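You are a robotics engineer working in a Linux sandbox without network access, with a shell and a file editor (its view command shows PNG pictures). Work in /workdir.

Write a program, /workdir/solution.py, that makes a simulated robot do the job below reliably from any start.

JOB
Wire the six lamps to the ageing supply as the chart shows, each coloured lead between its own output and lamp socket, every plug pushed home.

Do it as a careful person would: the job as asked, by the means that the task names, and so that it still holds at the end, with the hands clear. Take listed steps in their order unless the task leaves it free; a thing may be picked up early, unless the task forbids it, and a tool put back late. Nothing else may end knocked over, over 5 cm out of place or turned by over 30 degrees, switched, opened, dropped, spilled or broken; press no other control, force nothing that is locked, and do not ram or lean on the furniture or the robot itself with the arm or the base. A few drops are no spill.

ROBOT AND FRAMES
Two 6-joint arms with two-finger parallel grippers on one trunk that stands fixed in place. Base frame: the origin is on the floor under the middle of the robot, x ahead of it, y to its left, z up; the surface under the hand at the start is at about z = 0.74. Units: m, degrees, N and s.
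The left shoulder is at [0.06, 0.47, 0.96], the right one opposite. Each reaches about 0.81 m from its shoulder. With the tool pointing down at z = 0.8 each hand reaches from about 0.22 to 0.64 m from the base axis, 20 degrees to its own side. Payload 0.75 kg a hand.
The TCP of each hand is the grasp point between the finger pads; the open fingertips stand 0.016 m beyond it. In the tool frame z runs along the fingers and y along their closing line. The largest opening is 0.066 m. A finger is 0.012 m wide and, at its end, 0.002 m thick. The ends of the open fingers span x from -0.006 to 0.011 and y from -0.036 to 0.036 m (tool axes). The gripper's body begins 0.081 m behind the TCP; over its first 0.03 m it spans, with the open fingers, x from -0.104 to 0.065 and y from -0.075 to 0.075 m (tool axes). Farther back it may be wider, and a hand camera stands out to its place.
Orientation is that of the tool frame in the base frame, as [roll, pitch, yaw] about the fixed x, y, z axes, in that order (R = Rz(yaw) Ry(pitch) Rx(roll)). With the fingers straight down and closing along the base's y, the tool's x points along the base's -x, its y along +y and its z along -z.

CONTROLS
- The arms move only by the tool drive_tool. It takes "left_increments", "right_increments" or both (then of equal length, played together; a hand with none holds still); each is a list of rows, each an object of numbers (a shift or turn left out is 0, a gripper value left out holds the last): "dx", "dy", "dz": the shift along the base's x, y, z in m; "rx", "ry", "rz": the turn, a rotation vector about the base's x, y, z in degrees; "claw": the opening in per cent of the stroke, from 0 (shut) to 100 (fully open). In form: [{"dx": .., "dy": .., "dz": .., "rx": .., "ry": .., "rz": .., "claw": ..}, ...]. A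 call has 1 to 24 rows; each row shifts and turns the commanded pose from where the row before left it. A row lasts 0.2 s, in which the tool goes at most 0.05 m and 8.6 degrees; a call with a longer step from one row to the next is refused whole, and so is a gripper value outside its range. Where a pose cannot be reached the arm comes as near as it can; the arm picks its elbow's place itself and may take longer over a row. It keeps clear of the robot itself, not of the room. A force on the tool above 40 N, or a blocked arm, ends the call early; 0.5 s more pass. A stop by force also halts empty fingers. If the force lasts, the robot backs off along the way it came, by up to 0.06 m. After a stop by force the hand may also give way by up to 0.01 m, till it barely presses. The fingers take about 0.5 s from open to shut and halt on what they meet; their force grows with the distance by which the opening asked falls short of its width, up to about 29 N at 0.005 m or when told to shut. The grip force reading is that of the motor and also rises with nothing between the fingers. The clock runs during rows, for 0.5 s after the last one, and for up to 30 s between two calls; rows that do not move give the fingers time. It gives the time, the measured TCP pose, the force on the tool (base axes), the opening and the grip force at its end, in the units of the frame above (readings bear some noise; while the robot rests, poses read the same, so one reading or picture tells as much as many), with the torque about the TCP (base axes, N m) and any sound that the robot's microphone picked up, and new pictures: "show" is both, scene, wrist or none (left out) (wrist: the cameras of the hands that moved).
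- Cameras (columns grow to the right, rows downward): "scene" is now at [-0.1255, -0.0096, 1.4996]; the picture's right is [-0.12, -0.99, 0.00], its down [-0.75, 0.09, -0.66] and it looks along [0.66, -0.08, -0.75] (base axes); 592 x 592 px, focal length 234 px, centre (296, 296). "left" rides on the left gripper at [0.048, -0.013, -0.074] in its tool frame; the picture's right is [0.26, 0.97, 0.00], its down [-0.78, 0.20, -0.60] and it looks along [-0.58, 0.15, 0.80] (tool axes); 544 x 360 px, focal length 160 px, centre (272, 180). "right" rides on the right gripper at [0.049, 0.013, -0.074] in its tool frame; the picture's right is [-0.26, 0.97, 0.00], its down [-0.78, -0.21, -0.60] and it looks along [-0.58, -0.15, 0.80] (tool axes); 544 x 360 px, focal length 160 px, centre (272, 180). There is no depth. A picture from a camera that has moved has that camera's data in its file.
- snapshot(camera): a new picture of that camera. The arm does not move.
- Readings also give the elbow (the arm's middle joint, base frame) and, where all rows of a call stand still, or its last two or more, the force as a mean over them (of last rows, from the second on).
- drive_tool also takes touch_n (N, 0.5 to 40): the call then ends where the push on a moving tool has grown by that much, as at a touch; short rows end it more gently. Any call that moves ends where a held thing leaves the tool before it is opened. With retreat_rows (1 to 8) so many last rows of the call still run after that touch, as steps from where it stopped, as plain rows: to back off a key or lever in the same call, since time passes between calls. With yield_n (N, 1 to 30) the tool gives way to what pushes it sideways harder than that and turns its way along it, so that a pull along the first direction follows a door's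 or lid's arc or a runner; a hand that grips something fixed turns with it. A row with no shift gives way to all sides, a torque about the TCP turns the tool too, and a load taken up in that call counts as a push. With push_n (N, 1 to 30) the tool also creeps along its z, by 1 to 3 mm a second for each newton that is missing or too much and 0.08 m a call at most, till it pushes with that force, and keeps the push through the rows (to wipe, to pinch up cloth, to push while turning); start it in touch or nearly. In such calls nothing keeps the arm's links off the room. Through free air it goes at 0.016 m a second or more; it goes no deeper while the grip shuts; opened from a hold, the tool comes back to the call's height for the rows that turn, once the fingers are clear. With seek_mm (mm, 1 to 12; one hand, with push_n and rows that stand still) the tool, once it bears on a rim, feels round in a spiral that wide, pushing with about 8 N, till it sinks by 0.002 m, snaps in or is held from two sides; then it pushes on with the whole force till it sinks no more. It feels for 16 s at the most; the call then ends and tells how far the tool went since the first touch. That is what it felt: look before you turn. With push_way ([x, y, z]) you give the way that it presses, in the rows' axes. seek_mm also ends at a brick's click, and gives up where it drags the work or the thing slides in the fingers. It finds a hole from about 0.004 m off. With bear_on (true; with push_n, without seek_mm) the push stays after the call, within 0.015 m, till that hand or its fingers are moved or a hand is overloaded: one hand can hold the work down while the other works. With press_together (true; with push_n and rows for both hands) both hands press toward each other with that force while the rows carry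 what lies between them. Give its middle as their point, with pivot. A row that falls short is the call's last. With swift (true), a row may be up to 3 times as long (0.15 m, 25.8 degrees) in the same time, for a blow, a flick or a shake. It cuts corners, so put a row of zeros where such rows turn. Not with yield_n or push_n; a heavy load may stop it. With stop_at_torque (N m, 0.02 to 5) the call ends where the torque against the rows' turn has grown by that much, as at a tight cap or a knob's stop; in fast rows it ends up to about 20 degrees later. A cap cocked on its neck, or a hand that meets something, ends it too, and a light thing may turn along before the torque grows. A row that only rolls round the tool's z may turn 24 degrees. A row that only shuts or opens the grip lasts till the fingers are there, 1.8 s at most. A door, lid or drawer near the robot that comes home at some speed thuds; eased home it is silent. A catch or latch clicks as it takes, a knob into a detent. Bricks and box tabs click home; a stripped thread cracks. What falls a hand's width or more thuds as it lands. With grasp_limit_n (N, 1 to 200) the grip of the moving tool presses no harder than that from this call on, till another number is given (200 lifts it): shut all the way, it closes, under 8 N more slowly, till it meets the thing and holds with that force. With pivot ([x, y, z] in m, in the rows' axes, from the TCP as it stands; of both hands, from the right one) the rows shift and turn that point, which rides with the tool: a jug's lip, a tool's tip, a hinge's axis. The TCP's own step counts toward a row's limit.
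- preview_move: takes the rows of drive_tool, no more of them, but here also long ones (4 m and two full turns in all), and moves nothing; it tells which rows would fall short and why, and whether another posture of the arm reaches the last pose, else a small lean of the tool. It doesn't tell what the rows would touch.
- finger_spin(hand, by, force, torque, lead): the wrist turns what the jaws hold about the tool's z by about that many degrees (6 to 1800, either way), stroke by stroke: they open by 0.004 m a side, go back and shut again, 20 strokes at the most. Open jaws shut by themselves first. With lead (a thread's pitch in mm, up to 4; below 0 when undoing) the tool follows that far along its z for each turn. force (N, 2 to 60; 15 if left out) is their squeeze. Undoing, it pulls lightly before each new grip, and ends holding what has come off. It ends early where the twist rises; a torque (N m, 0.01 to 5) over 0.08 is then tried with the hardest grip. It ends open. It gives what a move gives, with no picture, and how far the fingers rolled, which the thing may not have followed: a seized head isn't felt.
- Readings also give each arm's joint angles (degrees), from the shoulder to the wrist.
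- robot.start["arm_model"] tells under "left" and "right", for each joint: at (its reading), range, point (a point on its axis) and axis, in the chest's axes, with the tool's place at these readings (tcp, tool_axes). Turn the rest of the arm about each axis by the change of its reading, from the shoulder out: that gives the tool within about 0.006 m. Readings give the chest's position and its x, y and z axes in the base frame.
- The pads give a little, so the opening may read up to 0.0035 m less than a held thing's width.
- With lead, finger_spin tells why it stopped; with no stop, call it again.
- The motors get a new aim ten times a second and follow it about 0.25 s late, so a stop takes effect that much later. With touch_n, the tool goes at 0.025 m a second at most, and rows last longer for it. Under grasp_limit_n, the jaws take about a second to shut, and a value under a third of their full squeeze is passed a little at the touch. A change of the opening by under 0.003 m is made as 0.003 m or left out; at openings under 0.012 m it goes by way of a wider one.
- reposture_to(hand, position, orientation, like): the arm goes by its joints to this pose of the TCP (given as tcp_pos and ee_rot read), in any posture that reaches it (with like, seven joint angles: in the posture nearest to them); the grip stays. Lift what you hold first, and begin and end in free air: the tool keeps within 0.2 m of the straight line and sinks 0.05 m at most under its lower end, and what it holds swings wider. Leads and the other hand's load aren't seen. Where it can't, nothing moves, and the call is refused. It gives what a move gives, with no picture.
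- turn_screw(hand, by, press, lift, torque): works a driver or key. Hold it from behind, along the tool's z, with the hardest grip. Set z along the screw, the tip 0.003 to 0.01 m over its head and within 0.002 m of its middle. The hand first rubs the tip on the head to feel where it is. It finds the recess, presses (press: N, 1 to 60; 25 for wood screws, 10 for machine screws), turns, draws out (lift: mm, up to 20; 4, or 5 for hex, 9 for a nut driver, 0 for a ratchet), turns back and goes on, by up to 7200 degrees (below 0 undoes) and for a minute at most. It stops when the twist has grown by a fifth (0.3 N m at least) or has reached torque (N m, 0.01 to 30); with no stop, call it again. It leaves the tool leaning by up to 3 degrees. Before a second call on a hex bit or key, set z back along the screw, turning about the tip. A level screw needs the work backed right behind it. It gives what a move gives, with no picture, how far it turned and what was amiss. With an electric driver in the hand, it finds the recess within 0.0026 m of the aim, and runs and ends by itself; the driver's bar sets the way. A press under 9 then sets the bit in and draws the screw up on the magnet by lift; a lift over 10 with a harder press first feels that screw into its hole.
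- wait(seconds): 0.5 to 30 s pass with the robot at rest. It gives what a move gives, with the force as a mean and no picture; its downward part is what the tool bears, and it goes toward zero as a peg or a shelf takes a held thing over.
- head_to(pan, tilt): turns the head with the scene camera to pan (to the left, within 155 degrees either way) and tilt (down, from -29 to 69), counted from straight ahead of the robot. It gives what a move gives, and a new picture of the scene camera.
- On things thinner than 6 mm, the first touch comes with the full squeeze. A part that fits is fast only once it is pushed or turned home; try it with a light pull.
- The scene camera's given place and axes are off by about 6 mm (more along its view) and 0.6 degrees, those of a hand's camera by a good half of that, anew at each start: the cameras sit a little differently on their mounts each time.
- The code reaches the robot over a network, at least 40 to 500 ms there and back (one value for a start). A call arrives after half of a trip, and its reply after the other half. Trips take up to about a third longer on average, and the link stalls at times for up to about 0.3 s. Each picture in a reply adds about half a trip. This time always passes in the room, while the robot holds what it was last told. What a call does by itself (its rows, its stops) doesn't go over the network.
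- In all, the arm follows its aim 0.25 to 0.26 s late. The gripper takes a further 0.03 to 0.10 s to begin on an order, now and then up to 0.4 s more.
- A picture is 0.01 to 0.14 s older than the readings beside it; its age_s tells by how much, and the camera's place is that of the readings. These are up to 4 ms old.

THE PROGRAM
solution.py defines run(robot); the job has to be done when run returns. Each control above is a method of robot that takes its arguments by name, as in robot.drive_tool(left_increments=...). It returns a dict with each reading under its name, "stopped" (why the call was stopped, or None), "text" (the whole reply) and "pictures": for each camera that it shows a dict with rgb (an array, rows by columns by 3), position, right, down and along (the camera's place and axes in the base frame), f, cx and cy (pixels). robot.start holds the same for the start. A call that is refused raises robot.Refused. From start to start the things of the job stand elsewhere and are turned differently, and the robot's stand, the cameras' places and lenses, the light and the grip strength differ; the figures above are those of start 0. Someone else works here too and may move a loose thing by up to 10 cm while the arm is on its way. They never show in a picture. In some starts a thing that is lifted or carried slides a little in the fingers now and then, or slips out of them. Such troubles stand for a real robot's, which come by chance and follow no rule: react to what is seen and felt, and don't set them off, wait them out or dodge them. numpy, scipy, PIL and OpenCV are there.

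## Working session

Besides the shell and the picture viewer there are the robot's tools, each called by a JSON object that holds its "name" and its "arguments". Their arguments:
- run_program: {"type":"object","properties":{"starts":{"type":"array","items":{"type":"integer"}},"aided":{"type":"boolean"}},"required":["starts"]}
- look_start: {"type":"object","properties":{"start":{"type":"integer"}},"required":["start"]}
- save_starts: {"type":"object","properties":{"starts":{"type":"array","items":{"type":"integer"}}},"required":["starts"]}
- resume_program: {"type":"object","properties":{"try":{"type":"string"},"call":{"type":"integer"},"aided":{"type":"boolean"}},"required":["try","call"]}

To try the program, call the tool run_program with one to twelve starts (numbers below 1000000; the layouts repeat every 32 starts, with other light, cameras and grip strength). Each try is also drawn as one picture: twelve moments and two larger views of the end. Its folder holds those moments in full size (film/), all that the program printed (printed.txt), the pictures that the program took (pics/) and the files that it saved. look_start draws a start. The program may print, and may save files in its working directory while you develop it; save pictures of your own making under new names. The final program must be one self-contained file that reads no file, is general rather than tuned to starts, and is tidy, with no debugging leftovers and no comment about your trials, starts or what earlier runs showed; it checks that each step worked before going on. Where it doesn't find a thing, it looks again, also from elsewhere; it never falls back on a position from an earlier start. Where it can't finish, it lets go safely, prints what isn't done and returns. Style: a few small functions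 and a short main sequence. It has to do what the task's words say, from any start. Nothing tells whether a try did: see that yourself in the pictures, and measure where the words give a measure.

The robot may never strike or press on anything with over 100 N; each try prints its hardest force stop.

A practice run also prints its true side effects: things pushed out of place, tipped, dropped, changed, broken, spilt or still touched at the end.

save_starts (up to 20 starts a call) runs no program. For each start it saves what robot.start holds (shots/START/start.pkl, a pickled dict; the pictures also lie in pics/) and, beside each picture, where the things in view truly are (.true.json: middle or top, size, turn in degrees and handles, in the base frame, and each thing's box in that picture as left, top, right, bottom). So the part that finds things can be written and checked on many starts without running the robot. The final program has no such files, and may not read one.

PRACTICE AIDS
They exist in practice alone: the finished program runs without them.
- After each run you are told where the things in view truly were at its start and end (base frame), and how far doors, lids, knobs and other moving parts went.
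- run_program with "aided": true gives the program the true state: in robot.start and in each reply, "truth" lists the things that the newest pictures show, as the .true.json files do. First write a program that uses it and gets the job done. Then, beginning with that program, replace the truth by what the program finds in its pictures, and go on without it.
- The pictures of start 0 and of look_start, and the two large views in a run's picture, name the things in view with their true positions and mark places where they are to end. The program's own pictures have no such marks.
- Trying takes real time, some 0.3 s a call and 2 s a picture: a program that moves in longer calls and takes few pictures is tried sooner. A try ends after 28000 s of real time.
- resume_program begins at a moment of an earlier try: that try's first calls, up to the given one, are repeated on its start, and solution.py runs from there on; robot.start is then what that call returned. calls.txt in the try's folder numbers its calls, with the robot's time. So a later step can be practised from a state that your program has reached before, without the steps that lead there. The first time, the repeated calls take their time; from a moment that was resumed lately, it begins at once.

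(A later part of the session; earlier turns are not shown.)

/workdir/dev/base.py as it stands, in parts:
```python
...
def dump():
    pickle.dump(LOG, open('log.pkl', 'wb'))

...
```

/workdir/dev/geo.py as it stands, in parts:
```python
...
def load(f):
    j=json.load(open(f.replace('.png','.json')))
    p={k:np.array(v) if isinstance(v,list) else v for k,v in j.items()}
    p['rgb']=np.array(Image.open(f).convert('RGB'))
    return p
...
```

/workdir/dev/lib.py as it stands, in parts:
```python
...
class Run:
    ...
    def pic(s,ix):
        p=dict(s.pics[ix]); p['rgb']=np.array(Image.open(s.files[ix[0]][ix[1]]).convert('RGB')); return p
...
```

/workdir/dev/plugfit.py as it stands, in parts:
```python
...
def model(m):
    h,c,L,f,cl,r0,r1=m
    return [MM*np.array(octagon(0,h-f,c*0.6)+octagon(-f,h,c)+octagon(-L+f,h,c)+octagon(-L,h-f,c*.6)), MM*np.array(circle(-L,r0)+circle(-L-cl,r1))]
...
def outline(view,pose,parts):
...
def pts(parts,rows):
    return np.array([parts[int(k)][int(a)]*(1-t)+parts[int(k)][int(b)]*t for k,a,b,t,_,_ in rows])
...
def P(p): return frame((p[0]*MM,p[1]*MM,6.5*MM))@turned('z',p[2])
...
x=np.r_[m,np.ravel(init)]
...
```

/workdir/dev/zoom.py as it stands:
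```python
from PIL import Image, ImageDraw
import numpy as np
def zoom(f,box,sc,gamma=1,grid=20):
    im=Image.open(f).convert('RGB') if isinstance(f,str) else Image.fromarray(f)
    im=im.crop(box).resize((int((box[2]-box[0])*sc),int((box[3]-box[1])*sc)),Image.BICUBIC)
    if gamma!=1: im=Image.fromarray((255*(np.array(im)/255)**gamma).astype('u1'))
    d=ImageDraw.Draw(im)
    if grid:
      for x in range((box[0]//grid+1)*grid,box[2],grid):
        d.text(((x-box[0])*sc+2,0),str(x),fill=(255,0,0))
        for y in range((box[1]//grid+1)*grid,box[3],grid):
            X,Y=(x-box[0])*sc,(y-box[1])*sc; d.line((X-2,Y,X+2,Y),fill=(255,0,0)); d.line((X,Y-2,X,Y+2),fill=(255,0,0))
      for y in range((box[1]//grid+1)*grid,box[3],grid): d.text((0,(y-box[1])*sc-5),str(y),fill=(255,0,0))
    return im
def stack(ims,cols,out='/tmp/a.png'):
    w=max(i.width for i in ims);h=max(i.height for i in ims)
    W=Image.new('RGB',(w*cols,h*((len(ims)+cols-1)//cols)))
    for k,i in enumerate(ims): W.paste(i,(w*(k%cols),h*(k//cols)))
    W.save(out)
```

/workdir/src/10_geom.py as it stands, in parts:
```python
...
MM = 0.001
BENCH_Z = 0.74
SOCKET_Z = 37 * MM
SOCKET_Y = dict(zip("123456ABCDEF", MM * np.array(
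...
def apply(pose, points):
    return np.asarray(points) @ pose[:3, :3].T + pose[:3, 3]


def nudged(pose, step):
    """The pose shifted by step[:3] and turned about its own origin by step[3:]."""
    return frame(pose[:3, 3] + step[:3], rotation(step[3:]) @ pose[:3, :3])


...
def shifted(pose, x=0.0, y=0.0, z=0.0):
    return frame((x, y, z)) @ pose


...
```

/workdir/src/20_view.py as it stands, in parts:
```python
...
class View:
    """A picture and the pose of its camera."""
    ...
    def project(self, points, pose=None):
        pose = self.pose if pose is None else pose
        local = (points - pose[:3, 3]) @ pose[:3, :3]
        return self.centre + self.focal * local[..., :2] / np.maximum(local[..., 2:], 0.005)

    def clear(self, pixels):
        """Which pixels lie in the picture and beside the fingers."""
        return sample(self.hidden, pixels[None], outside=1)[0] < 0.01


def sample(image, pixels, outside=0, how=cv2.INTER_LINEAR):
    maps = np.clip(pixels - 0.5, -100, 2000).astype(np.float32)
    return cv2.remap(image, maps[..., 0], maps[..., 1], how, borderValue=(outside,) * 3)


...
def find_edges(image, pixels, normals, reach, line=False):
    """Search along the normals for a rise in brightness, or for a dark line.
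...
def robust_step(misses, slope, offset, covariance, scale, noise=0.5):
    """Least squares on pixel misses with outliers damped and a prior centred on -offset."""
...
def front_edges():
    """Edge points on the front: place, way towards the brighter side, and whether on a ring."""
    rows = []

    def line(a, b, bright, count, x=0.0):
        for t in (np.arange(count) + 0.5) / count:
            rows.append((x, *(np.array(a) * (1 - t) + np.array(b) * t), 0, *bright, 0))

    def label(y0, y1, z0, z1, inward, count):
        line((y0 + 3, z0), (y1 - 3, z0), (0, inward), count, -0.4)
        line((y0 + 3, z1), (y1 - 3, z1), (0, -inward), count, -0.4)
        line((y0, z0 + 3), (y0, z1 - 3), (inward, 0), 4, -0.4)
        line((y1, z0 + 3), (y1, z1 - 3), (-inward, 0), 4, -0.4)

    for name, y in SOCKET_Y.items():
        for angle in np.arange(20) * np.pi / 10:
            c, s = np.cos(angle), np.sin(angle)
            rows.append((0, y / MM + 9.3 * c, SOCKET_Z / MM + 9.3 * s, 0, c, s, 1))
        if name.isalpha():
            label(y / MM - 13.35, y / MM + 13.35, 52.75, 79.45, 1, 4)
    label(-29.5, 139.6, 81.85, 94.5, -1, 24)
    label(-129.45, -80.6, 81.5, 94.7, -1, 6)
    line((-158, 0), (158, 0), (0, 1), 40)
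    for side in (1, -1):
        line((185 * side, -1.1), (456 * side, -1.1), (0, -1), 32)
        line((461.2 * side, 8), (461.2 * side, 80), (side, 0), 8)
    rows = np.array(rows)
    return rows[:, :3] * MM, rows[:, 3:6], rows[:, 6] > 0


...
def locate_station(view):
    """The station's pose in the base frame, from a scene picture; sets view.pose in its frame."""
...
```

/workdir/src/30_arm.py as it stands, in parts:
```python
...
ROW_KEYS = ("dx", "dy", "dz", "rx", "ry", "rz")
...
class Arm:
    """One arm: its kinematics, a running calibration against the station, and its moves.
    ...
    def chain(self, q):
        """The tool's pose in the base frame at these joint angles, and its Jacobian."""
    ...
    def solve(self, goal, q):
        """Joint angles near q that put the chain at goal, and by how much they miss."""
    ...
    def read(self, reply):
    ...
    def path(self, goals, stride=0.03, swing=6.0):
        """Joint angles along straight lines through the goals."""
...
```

View /tmp/a.png

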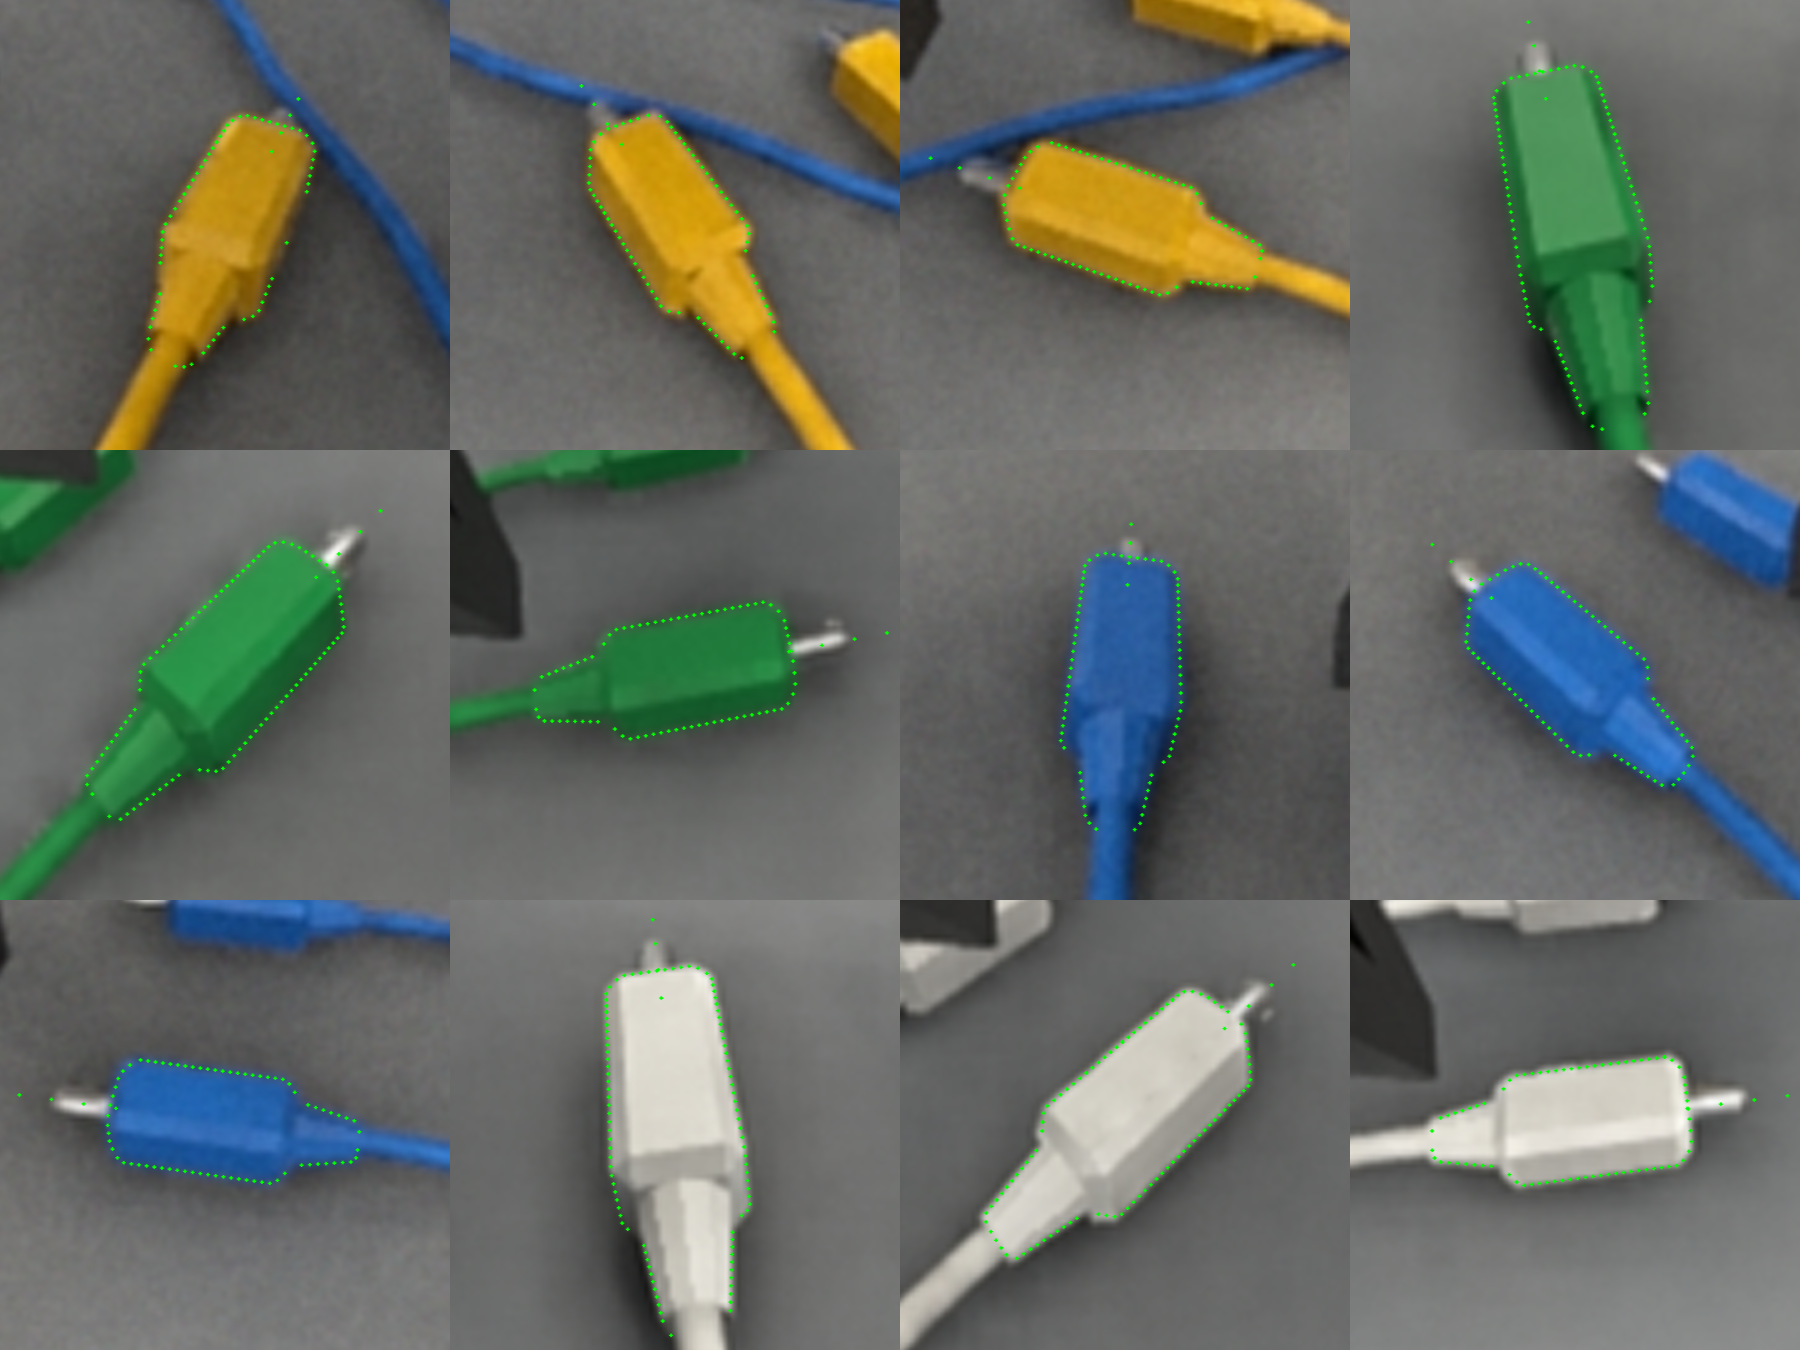

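```bash
cd /workdir/dev && cat >> plugfit.py <<'EOF'
print('--- joint fit, per plug z and per view small camera shift')
m=x[:7].copy(); pp=x[7:].reshape(4,5,3).mean(1)
y=np.r_[m,np.c_[pp,np.zeros(4)].ravel(),np.zeros(60)]
def poseof(y,k):
    p=y[7+4*(k//5):11+4*(k//5)]; s=y[23+3*k:26+3*k]
    return shifted(P(p),s[0]*MM,s[1]*MM,(p[3]+s[2])*MM)
for k in range(20): y[23+3*k:25+3*k]=x[7+3*k:9+3*k]-pp[k//5,:2]
for it,reach in enumerate((2,2,1.5,1.5,1.5)):
    obs=[]
    for k,(ix,v,d) in enumerate(V):
        parts=model(y[:7]); pose=poseof(y,k); rows=outline(v,pose,parts)
        px=v.project(apply(pose,pts(parts,rows)))
        f,s=find_edges(v.c,px,-rows[:,4:],reach); ok=(s>5)&v.clear(px)
        obs.append((rows[ok],f[ok]))
    def res(y):
        parts=model(y[:7])
        return np.concatenate([((v.project(apply(poseof(y,k),pts(parts,obs[k][0])))-obs[k][1])*obs[k][0][:,4:]).sum(1) for k,(ix,v,d) in enumerate(V)])
    r0=res(y); Jm=np.stack([(res(y+d)-r0)/1e-3 for d in 1e-3*np.eye(len(y))],1)
    st,_=robust_step(r0,Jm,np.r_[np.zeros(23),y[23:]],np.diag(np.r_[np.full(23,25),np.full(60,0.3)]),reach/2); y=y+st
    print(y[:7],np.median(np.abs(res(y)))*1.48,y[7:23])
print(y[23:].reshape(4,5,3))
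EOF
python3 plugfit.py | sed -n '/---/,$p'
```

```text
--- joint fit, per plug z and per view small camera shift
[ 6.37  1.98 27.18  1.77  9.78  4.88  3.  ] 0.17328851374394466 [-151.75  378.82   61.06   -2.08 -252.31 -406.98 -104.31   -1.   -162.37  482.66  103.54   -1.65 -128.07 -439.29 -108.43    0.37]
[ 6.37  1.98 27.17  1.77  9.82  4.88  3.01] 0.1725411382311418 [-151.74  378.87   61.06   -2.14 -252.31 -407.03 -104.32   -1.06 -162.37  482.68  103.54   -1.68 -128.07 -439.27 -108.42    0.4 ]
[ 6.38  1.99 27.12  1.75  9.91  4.88  3.01] 0.1638747027593478 [-151.72  378.86   61.03   -2.17 -252.3  -407.01 -104.31   -1.05 -162.35  482.66  103.54   -1.69 -128.05 -439.23 -108.42    0.41]
[ 6.38  2.   27.11  1.75  9.92  4.88  3.  ] 0.16374474371232195 [-151.71  378.86   61.02   -2.18 -252.3  -407.01 -104.31   -1.06 -162.35  482.66  103.55   -1.69 -128.05 -439.23 -108.42    0.41]
[ 6.38  1.99 27.11  1.75  9.93  4.89  3.  ] 0.16546316331274843 [-151.71  378.86   61.02   -2.18 -252.3  -407.01 -104.31   -1.05 -162.35  482.66  103.56   -1.69 -128.05 -439.23 -108.42    0.4 ]
[[[ 0.12  0.35  0.33]
  [ 0.18 -0.12 -0.22]
  [-0.08 -0.05 -0.39]
  [ 0.09 -0.25  0.07]
  [-0.31  0.07  0.21]]

 [[-0.48 -1.48  0.87]
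  [-0.16 -0.55  0.13]
  [-0.88  0.2  -0.55]
  [ 1.13  0.08  0.11]
  [ 0.39  1.75 -0.55]]

 [[-0.02  0.94  0.47]
  [ 0.13  0.16 -0.12]
  [ 0.16 -0.33 -0.27]
  [-0.28 -0.46 -0.38]
  [ 0.01 -0.31  0.3 ]]

 [[ 0.32 -1.13  1.06]
  [-0.05  0.31  0.03]
  [ 0.3   0.12 -0.83]
  [-0.24  0.03 -0.41]
  [-0.33  0.67  0.14]]]
```

```bash
cd /workdir && python3 - <<'EOF'
s=open('src/10_geom.py').read()
s=s.replace("SOCKET_Z = 37 * MM","SOCKET_Z = 38.1 * MM")
open('src/10_geom.py','w').write(s)
s=open('src/20_view.py').read()
s=s.replace("52.75, 79.45","53.85, 80.55").replace("81.85, 94.5","82.95, 95.6").replace("81.5, 94.7","82.6, 95.8").replace("line((-158, 0), (158, 0)","line((-158, 1.1), (158, 1.1)").replace("line((185 * side, -1.1), (456 * side, -1.1)","line((185 * side, 0), (456 * side, 0)")
open('src/20_view.py','w').write(s)
EOF
cd dev && cat >> lib.py <<'EOF'
class FakeRobot:
    def __init__(s,R):
        s.start=dict(R.log[0][2]); s.start['pictures']={c:R.pic((c,0)) for c in R.log[0][2]['pictures']}
def joint_moves(R,name):
    """per drive call: index, q before, commanded dq, actual dq"""
    a=Arm(FakeRobot(R),name,R.log[0][2]); out=[]
    for i,(n,kw,r) in enumerate(R.log[1:],1):
        q0=a.q.copy()
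        if name+'_tcp_pos' in r: a.read(r)
        rows=kw.get(name+'_increments')
        if rows:
            p=a.chain(q0)[0]; q=q0
            for w in rows:
                st=np.array([w.get(k,0) for k in ROW_KEYS],float); st[3:]=np.radians(st[3:]); p=nudged(p,st); q=a.solve(p,q)[0]
            out.append((i,np.degrees(q0),np.degrees(q-q0),np.degrees(a.q-q0),len(rows)))
    return out
EOF
cat > t3.py <<'EOF'
from lib import *
R=Run(7)
for name in ('left',):
  for i,q,c,d,n in joint_moves(R,name):
    print(i,n,' '.join(f'{a:7.2f}/{a-b:5.2f}' for a,b in zip(c,d)), np.round(q))
EOF
python3 t3.py
```

```text
1 16  -61.43/ 0.67  -41.82/ 0.89   57.96/ 0.32    0.35/-1.16  -16.22/-1.29  -61.37/ 0.77 [56. 33. 54.  0. 94. 55.]
4 14   62.47/ 0.05   29.38/-0.06   -8.07/-0.67  -60.34/-0.15  -41.06/-0.10   95.57/ 0.33 [ -7. -10. 111.   2.  79.  -7.]
7 5    8.27/ 0.15   21.63/-0.21  -25.92/ 0.10   -9.11/ 0.32    2.66/ 0.26    5.70/-0.27 [ 56.  20. 104. -59.  38.  88.]
9 10  -30.62/ 0.11  -40.92/-0.40   46.77/ 0.54   40.34/-0.67  -24.83/-0.24  -56.64/ 0.85 [ 64.  42.  78. -68.  40.  94.]
11 3    7.59/-0.10   19.84/ 1.17  -10.46/-1.40  -48.13/ 1.47    5.76/ 0.28   59.60/-2.21 [ 33.   1. 124. -27.  16.  37.]
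13 12  -47.30/-1.11  -31.93/-0.35   -2.02/ 0.60   80.57/-0.28   57.57/ 0.41 -108.02/-1.32 [ 41.  20. 115. -77.  21.  99.]
24 12   45.60/ 0.12   27.95/ 0.06    3.68/-0.43  -31.72/ 0.09  -21.58/-0.60  129.46/ 0.40 [ -5. -11. 112.   4.  79.  -9.]
25 1   -0.78/-0.36   -2.21/-1.53    0.87/ 0.91    1.72/ 0.59   -2.54/-0.81   -1.28/-0.79 [ 40.  17. 116. -28.  58. 120.]
27 2   -0.19/ 0.25    9.14/ 1.80    1.41/-0.01   -4.10/-0.62   -6.95/ 0.02    6.09/ 0.71 [ 40.  16. 116. -27.  56. 120.]
28 1    0.50/ 0.08    0.04/-0.11    0.15/-0.35    0.01/ 0.20   -0.10/ 0.39   -0.85/-0.48 [ 39.  23. 118. -30.  49. 125.]
30 1   -0.39/-0.30    3.76/ 0.06   -0.90/-0.78   -1.72/ 0.10   -3.01/-0.17    4.04/ 0.24 [ 40.  23. 118. -30.  49. 125.]
31 1   -0.06/ 0.11    0.10/-0.15   -0.17/ 0.41    0.80/ 0.01   -0.12/-0.14   -1.37/-0.36 [ 40.  27. 118. -32.  46. 129.]
33 9   -2.57/ 0.50  -14.24/-1.07   16.76/ 0.65  -19.74/-2.57  -22.67/ 0.47  -31.39/ 2.51 [ 40.  27. 117. -31.  46. 128.]
34 1    0.95/ 0.13    2.54/ 1.24   -0.80/-0.84   -2.42/ 0.97    1.55/ 0.52    3.96/-0.37 [ 36.  14. 134. -48.  23.  94.]
36 8  -11.21/ 0.01    1.51/ 0.08   -5.72/-0.09   55.15/-0.41    0.84/-0.23 -100.81/ 0.14 [ 37.  15. 134. -52.  24.  98.]
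37 1    0.73/ 0.15   -1.83/-1.21    0.94/ 0.78   -3.29/-0.93   -1.96/-0.66    3.11/ 0.96 [ 26.  17. 128.   4.  25.  -3.]
39 4   -0.29/-0.37  -14.64/-0.02   -5.71/-0.81    0.72/ 0.95   20.45/ 0.64   -0.87/-0.84 [ 27.  16. 128.   1.  24.  -1.]
40 8  -32.44/-0.97  -14.22/-0.62   -8.81/ 0.89    1.53/-0.60   34.61/-0.10   -8.20/-1.01 [ 27.   2. 123.   1.  43.  -1.]
58 17   28.28/ 0.11   27.18/ 0.08    6.90/ 0.06  -26.88/ 0.60  -18.86/-1.55  139.86/ 0.23 [ -5. -12. 113.   3.  78.  -8.]
59 1    0.01/ 0.00   -2.78/-1.51    1.16/ 1.19    1.82/ 0.12   -2.10/-0.75   -1.42/-0.14 [ 23.  15. 120. -24.  61. 132.]
61 2   -0.31/-0.35    9.39/ 1.58    1.76/-0.25   -3.90/-0.55   -7.82/ 0.07    6.22/ 0.61 [ 23.  14. 120. -22.  60. 130.]
62 1   -0.08/-0.03   -1.82/-1.29   -0.84/-0.73    0.78/ 0.53   -0.05/ 0.09   -0.94/-0.72 [ 23.  21. 122. -26.  52. 136.]
64 1   -0.03/ 0.02    6.31/ 1.24    0.65/ 0.73   -2.46/-0.42   -3.58/-0.38    3.45/ 0.35 [ 23.  21. 122. -26.  52. 136.]
65 1    0.25/ 0.31   -2.26/-1.53    0.13/ 0.09    0.95/ 0.51   -0.40/ 0.17   -1.24/-0.12 [ 23.  26. 122. -28.  49. 139.]
67 9    1.04/ 0.62  -12.35/ 0.71   16.17/ 0.41  -24.48/-4.19  -18.65/ 0.50  -23.90/ 4.36 [ 23.  25. 122. -27.  48. 138.]
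68 1    0.81/ 0.15    2.46/ 1.26   -0.80/-0.99   -1.64/ 0.95    1.45/ 0.36    3.00/-1.01 [ 24.  12. 137. -47.  29. 109.]
70 8  -13.38/-0.10   -0.55/ 0.01   -2.09/ 0.07   46.95/-0.50   -7.96/-0.45  -95.35/ 1.08 [ 24.  13. 138. -50.  30. 113.]
71 1    0.65/ 0.28   -1.92/-1.04    1.13/ 0.74   -3.84/-1.17   -2.16/-0.29    4.55/ 0.62 [ 11.  13. 135.  -3.  22.  17.]
73 4   -0.29/-0.25  -16.33/-0.36   -6.12/-0.48    3.80/ 0.99   22.47/ 0.58   -4.46/-0.75 [ 11.  12. 136.  -5.  21.  21.]
74 5  -16.80/ 0.45   -8.64/-0.47  -15.78/ 0.34    5.72/-0.84   35.66/ 0.05  -25.83/ 0.68 [ 11.  -4. 130.  -2.  42.  17.]
```

```bash
cd /workdir/dev && cat > t4.py <<'EOF'
from lib import *
import json
S={}
for n in range(32):
    st=pickle.load(open(f'/workdir/shots/{n}/start.pkl','rb'))
    if n==0: print(st['arm_model']['left']['range'])
    for cam in ('scene','left','right'):
        v=View(st['pictures'][cam]); T=json.load(open(f'/workdir/shots/{n}/pics/000_{cam}.true.json'))['things']
        # bench grey
        x,y=np.meshgrid(np.arange(0.3,0.47,0.01),np.arange(-.45,.45,.01)); px=v.project(np.stack([x,y,0*x+.74],-1))
        c=sample(v.rgb,px).reshape(-1,3); c=c[c.min(1)>45]
        if len(c)<50: continue
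        grey=np.median(c,0); S.setdefault(('grey',cam),[]).append(grey)
        for t in T:
            if 'plug' not in t['name']: continue
            b=t['box']; m=3 if cam=='scene' else 12
            patch=(cv2.GaussianBlur(v.rgb,(0,0),.7)/grey)[max(b[1]-m,0):b[3]+m,max(b[0]-m,0):b[2]+m].reshape(-1,3)
            if len(patch)<20: continue
            col=t['name'].split()[0]; r,g,bb=patch.T
            sc={'red':r-g-abs(g-bb)*2,'yellow':g-bb,'green':g-r-np.maximum(bb-g,0),'blue':bb-r,'white':patch.min(1)}[col]
            k=np.argsort(-sc)[:6 if cam=='scene' else 20]
            S.setdefault((col,'scene' if cam=='scene' else 'hand'),[]).append(patch[k].mean(0))
for k,v in S.items():
    v=np.array(v); r,g,b=v.T
    hue=np.degrees(np.arctan2(np.sqrt(3)*(g-b),2*r-g-b)); sat=(v.max(1)-v.min(1))/v.max(1)
    print(k,len(v),np.median(v,0),'hue',np.percentile(hue,[5,25,50,75,95]),'sat',np.percentile(sat,[5,50,95]),'val',np.percentile(v.max(1),[5,50,95]))
EOF
python3 t4.py; cd ..; python3 - <<'EOF'
from PIL import Image
W=Image.new('RGB',(1800,1400))
for k,n in enumerate((1,2,5,9,12,17,22,27)):
    im=Image.open(f'shots/{n}/pics/000_scene.png').convert('RGB').crop((116,250,476,390)).resize((900,350),Image.BICUBIC)
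    W.paste(im,(900*(k%2),350*(k//2)))
W.save('/tmp/a.png')
EOF
```

```text
[[-175.0, 175.0], [-104.0, 70.0], [0.0, 0.0], [2.0, 178.0], [-175.0, 175.0], [-105.0, 126.0], [-175.0, 175.0]]Traceback (most recent call last):
  File "/workdir/dev/t4.py", line 16, in <module>
    b=t['box']; m=3 if cam=='scene' else 12
      ~^^^^^^^
KeyError: 'box'
```

View /tmp/a.png

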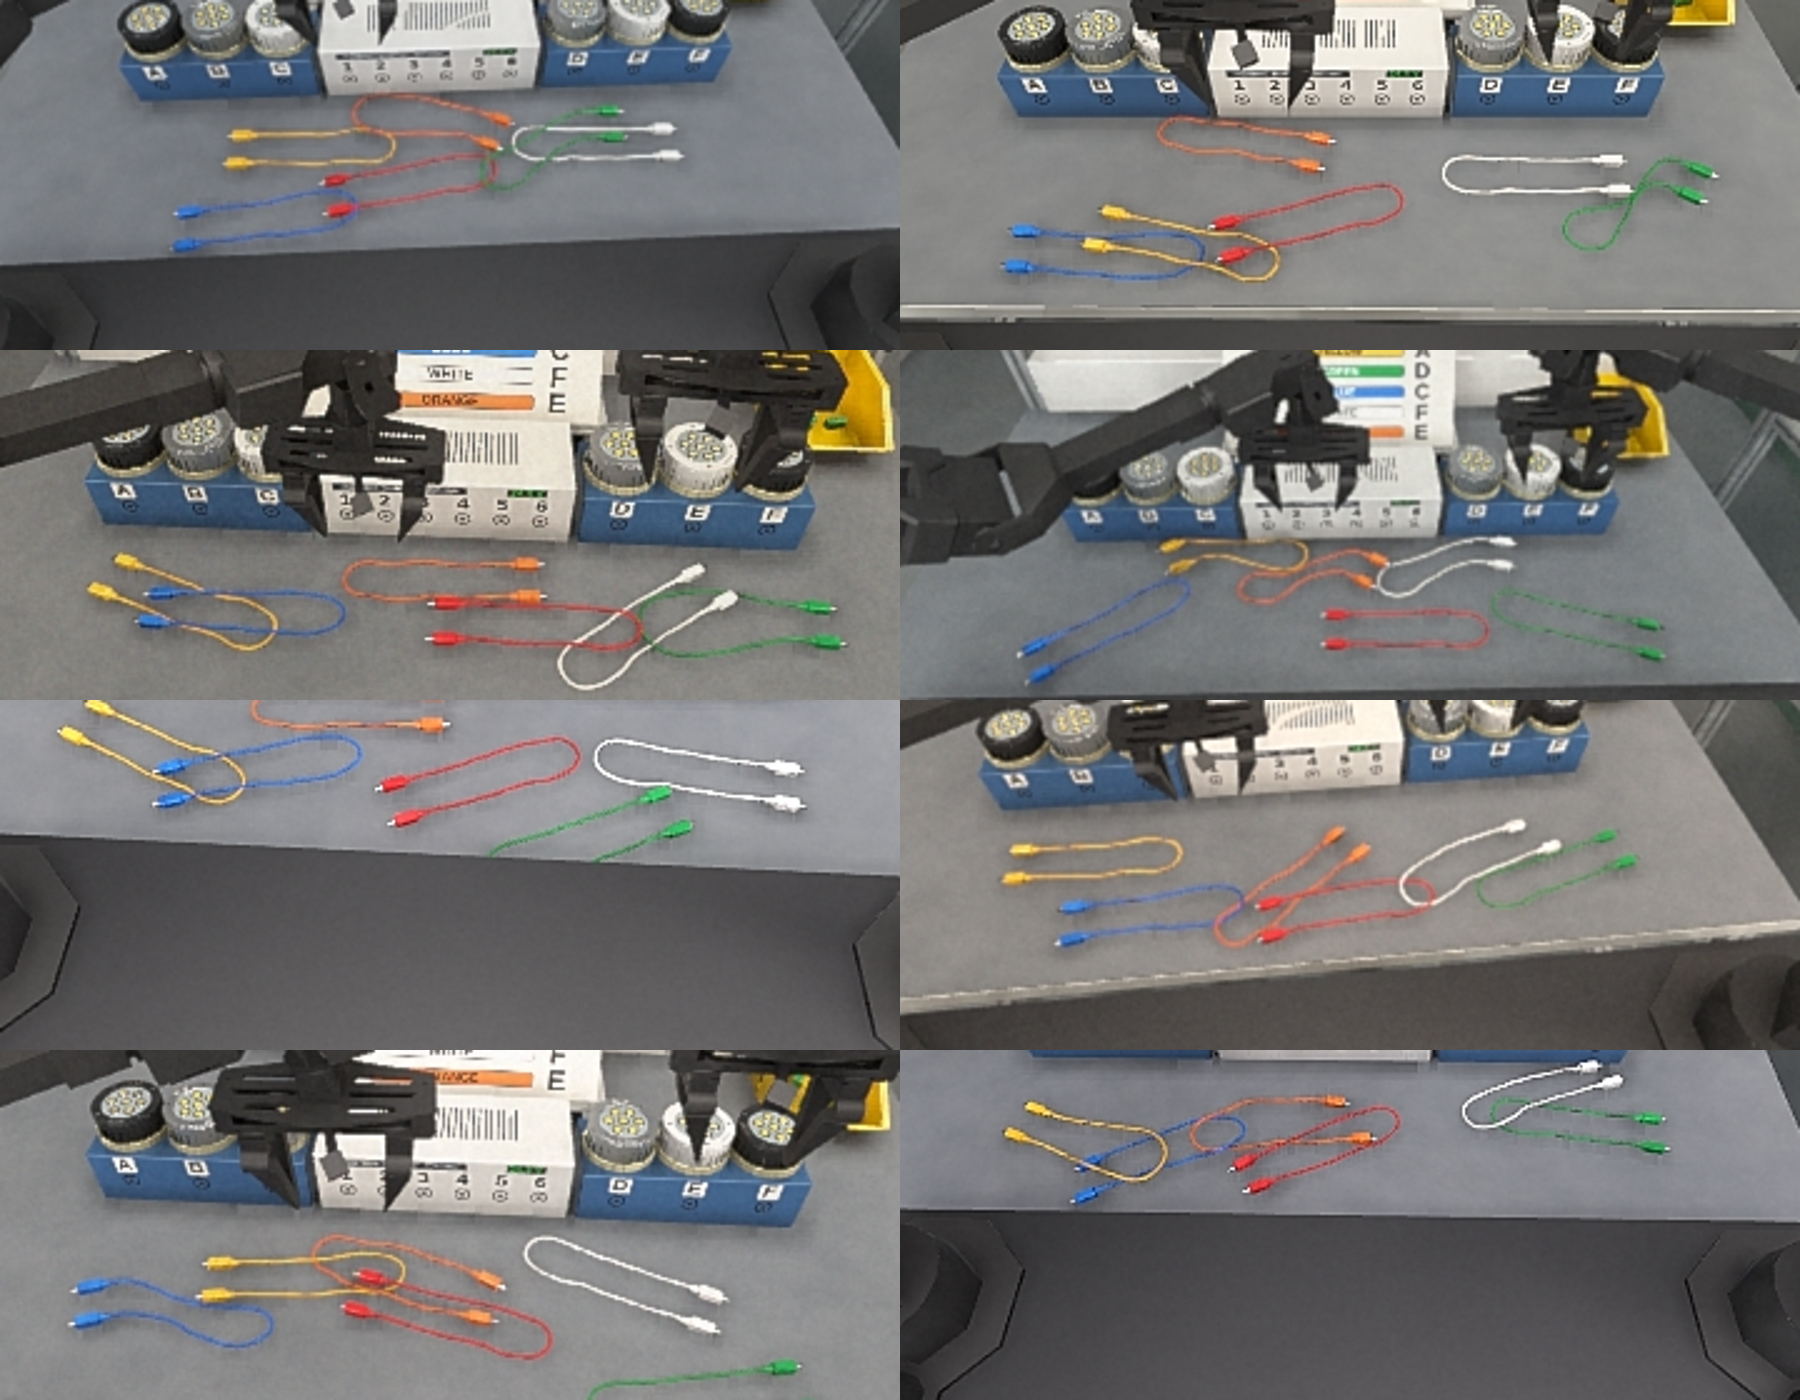

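```bash
cd /workdir/dev && sed -i "s/if 'plug' not in t\['name'\]: continue/if 'plug' not in t['name'] or 'box' not in t: continue/" t4.py && python3 t4.py; cat >> t4.py <<'EOF'
EOF
python3 - <<'EOF'
import sys; sys.path.insert(0,'/workdir/dev')
from lib import *
import json
out={}
for n in range(32):
    st=pickle.load(open(f'/workdir/shots/{n}/start.pkl','rb'))
    v=View(st['pictures']['scene']); S=locate_station(v)
    T=json.load(open(f'/workdir/shots/{n}/pics/000_scene.true.json'))['things']
    out[n]=(S,v.pose)
    P=[(t['name'][0],apply(np.linalg.inv(S),t['centre'])) for t in T if 'plug' in t['name']]
    print(n,np.round(S[:2,3]*1000),' '.join(f'{c}({p[0]*1000:.0f},{p[1]*1000:.0f})' for c,p in P))
pickle.dump(out,open('/workdir/dev/stations.pkl','wb'))
EOF
```

```text
[[-175.0, 175.0], [-104.0, 70.0], [0.0, 0.0], [2.0, 178.0], [-175.0, 175.0], [-105.0, 126.0], [-175.0, 175.0]]
0 [550. -35.] r(-262,-22) r(-220,-48) y(-165,356) y(-121,332) g(-258,-412) g(-210,-425) b(-169,459) b(-121,472) w(-133,-446) w(-86,-461)
1 [495.   0.] r(-217,138) r(-168,147) y(-132,293) y(-82,293) g(-110,-278) g(-60,-281) b(-260,340) b(-211,346) w(-148,-353) w(-98,-355)
2 [560.  40.] r(-253,132) r(-205,148) y(-234,307) y(-186,295) g(-173,-470) g(-132,-497) b(-263,397) b(-213,404) w(-161,-378) w(-111,-380)
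3 [505.   0.] r(-221,141) r(-180,170) y(-119,324) y(-71,339) g(-222,-327) g(-174,-341) b(-233,301) b(-184,290) w(-241,-406) w(-192,-398)
4 [530. 140.] r(-232,93) r(-182,98) y(-83,337) y(-37,356) g(-115,-448) g(-70,-470) b(-221,351) b(-172,359) w(-150,-264) w(-101,-278)
5 [560.  45.] r(-181,-1) r(-131,-0) y(-133,429) y(-85,414) g(-163,-457) g(-114,-461) b(-175,352) b(-133,353) w(-106,-350) w(-66,-317)
6 [510.  55.] r(-272,9) r(-223,15) y(-124,362) y(-84,392) g(-150,-509) g(-106,-485) b(-158,420) b(-117,449) w(-143,-390) w(-98,-412)
7 [485.   0.] r(-211,102) r(-170,131) y(-67,402) y(-22,383) g(-128,-478) g(-81,-496) b(-205,329) b(-156,339) w(-206,-393) w(-158,-376)
8 [520.   5.] r(-274,94) r(-234,123) y(-116,329) y(-77,319) g(-188,-503) g(-142,-522) b(-214,446) b(-166,433) w(-137,-308) w(-93,-330)
9 [505.  -5.] r(-218,18) r(-168,19) y(-82,279) y(-38,303) g(-236,-451) g(-188,-465) b(-267,432) b(-225,461) w(-78,-267) w(-29,-280)
10 [500.  -5.] r(-254,129) r(-205,120) y(-178,340) y(-128,344) g(-243,-378) g(-195,-392) b(-259,436) b(-211,447) w(-180,-278) w(-130,-279)
11 [490.  10.] r(-254,45) r(-205,35) y(-108,308) y(-60,325) g(-212,-315) g(-163,-325) b(-219,437) b(-173,419) w(-85,-389) w(-38,-369)
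12 [480.  50.] r(-218,26) r(-172,45) y(-119,450) y(-73,431) g(-212,-301) g(-166,-281) b(-208,306) b(-162,317) w(-173,-433) w(-123,-441)
13 [540. -95.] r(-214,33) r(-171,57) y(-165,332) y(-143,328) g(-216,-446) g(-168,-463) b(-141,500) b(-96,479) w(-65,-276) w(-18,-294)
14 [500.   5.] r(-285,-38) r(-235,-34) y(-109,412) y(-61,398) g(-156,-504) g(-108,-490) b(-115,299) b(-70,277) w(-128,-330) w(-83,-352)
15 [490.  -5.] r(-224,103) r(-149,112) y(-128,328) y(-81,311) g(-219,-315) g(-177,-340) b(-149,507) b(-100,496) w(-92,-406) w(-43,-393)
16 [490. -60.] r(-251,123) r(-201,124) y(-119,328) y(-69,322) g(-211,-320) g(-163,-307) b(-266,335) b(-218,350) w(-125,-403) w(-79,-421)
17 [540.   0.] r(-261,46) r(-211,51) y(-141,412) y(-91,412) g(-176,-483) g(-128,-469) b(-245,313) b(-196,319) w(-142,-379) w(-98,-336)
18 [550.  40.] r(-269,95) r(-223,76) y(-162,426) y(-114,442) g(-288,-331) g(-238,-341) b(-257,429) b(-207,437) w(-181,-405) w(-131,-404)
19 [485. -45.] r(-203,238) r(-162,235) y(-161,325) y(-118,351) g(-236,-476) g(-188,-461) b(-179,418) b(-148,462) w(-144,-300) w(-97,-282)
20 [510.   0.] r(-181,51) r(-132,44) y(-90,365) y(-48,391) g(-255,-437) g(-206,-451) b(-190,426) b(-151,455) w(-130,-447) w(-84,-461)
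21 [485. -25.] r(-227,100) r(-177,99) y(-135,400) y(-91,423) g(-225,-379) g(-177,-368) b(-222,311) b(-180,337) w(-99,-407) w(-50,-413)
22 [545.  50.] r(-167,99) r(-119,88) y(-158,274) y(-110,279) g(-266,-409) g(-217,-401) b(-202,412) b(-155,427) w(-170,-318) w(-123,-337)
23 [500.  50.] r(-133,-14) r(-75,-3) y(-114,266) y(-48,294) g(-266,-409) g(-216,-410) b(-184,499) b(-135,486) w(-87,-364) w(-38,-354)
24 [490.  15.] r(-245,91) r(-193,93) y(-128,368) y(-82,347) g(-237,-398) g(-189,-411) b(-232,285) b(-177,280) w(-76,-454) w(-28,-443)
25 [550.  50.] r(-250,134) r(-200,130) y(-157,267) y(-110,283) g(-198,-494) g(-155,-469) b(-271,444) b(-221,435) w(-112,-375) w(-62,-375)
26 [500.   0.] r(-266,138) r(-216,138) y(-82,419) y(-32,419) g(-191,-431) g(-151,-461) b(-168,442) b(-121,426) w(-145,-369) w(-97,-381)
27 [495.  50.] r(-235,86) r(-199,111) y(-154,446) y(-107,429) g(-163,-481) g(-113,-488) b(-254,321) b(-204,330) w(-44,-444) w(-15,-414)
28 [485. -35.] r(-260,114) r(-211,109) y(-127,395) y(-78,404) g(-222,-380) g(-173,-372) b(-151,301) b(-102,317) w(-102,-335) w(-52,-330)
29 [510.  40.] r(-279,10) r(-237,34) y(-151,290) y(-104,273) g(-248,-359) b(-229,418) b(-181,403) w(-195,-303) w(-160,-275) o(-147,-86)
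30 [495.   0.] r(-221,216) r(-172,224) y(-72,355) y(-25,370) g(-152,-509) g(-106,-491) b(-165,468) b(-115,467) w(-120,-288) w(-73,-306)
31 [510.   5.] r(-246,127) r(-197,139) y(-126,412) y(-83,438) g(-156,-482) g(-109,-465) b(-158,506) b(-109,512) w(-178,-321) w(-138,-292)Traceback (most recent call last):
  File "/workdir/dev/t4.py", line 20, in <module>
    sc={'red':r-g-abs(g-bb)*2,'yellow':g-bb,'green':g-r-np.maximum(bb-g,0),'blue':bb-r,'white':patch.min(1)}[col]
       ~~~~~~~~~~~~~~~~~~~~~~~~~~~~~~~~~~~~~~~~~~~~~~~~~~~~~~~~~~~~~~~~~~~~~~~~~~~~~~~~~~~~~~~~~~~~~~~~~~~~~^^^^^
KeyError: 'orange'
```

```bash
cd /workdir/dev && sed -i "s/sc={'red'/sc={'orange':r-bb,'red'/" t4.py && python3 t4.py
```

```text
[[-175.0, 175.0], [-104.0, 70.0], [0.0, 0.0], [2.0, 178.0], [-175.0, 175.0], [-105.0, 126.0], [-175.0, 175.0]]
('grey', 'scene') 32 [138.83 138.15 139.12] hue [-154.81 -144.64  -87.08   22.08   43.11] sat [0.02 0.04 0.08] val [125.06 141.12 158.16]
('red', 'scene') 63 [1.62 0.49 0.5 ] hue [-1.08 -0.84 -0.66 -0.41 -0.06] sat [0.66 0.7  0.73] val [1.47 1.62 1.73]
('yellow', 'scene') 64 [1.71 1.49 0.57] hue [44.51 46.71 48.05 49.91 54.43] sat [0.58 0.67 0.75] val [1.57 1.71 1.85]
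('green', 'scene') 63 [0.47 1.27 0.71] hue [135.11 136.27 137.12 137.47 138.39] sat [0.55 0.62 0.68] val [1.16 1.27 1.37]
('blue', 'scene') 64 [0.44 0.96 1.55] hue [-149.39 -148.28 -147.3  -146.45 -145.05] sat [0.65 0.71 0.76] val [1.44 1.55 1.63]
('white', 'scene') 64 [1.77 1.79 1.77] hue [-135.12   39.75   54.76  108.41  165.35] sat [0.01 0.03 0.06] val [1.62 1.81 1.93]
('grey', 'left') 32 [131.51 131.52 132.08] hue [-152.37 -134.45    3.69   27.3   141.98] sat [0.01 0.03 0.11] val [115.85 134.55 159.08]
('red', 'hand') 102 [1.74 0.5  0.51] hue [-0.82 -0.58 -0.41 -0.2   0.  ] sat [0.66 0.7  0.75] val [1.48 1.74 1.94]
('yellow', 'hand') 68 [1.81 1.49 0.43] hue [45.2  46.28 47.3  48.97 55.61] sat [0.63 0.77 0.84] val [1.56 1.81 1.99]
('blue', 'hand') 73 [0.4  0.96 1.61] hue [-149.66 -147.72 -147.09 -146.53 -145.86] sat [0.69 0.75 0.78] val [1.46 1.61 1.73]
('grey', 'right') 32 [143.36 142.75 141.76] hue [-147.54  -99.8     6.23   37.26  159.42] sat [0.01 0.02 0.07] val [129.75 143.92 165.51]
('green', 'hand') 83 [0.54 1.32 0.75] hue [134.01 134.84 135.51 136.3  137.11] sat [0.54 0.6  0.67] val [1.19 1.32 1.41]
('white', 'hand') 108 [1.78 1.78 1.76] hue [-163.23   13.09   47.83   66.44  159.23] sat [0.01 0.02 0.06] val [1.54 1.79 2.03]
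('orange', 'scene') 1 [1.78 1.03 0.52] hue [23.6 23.6 23.6 23.6 23.6] sat [0.71 0.71 0.71] val [1.78 1.78 1.78]
('orange', 'hand') 2 [1.89 1.04 0.47] hue [23.29 23.41 23.57 23.72 23.85] sat [0.75 0.75 0.76] val [1.81 1.89 1.96]
```

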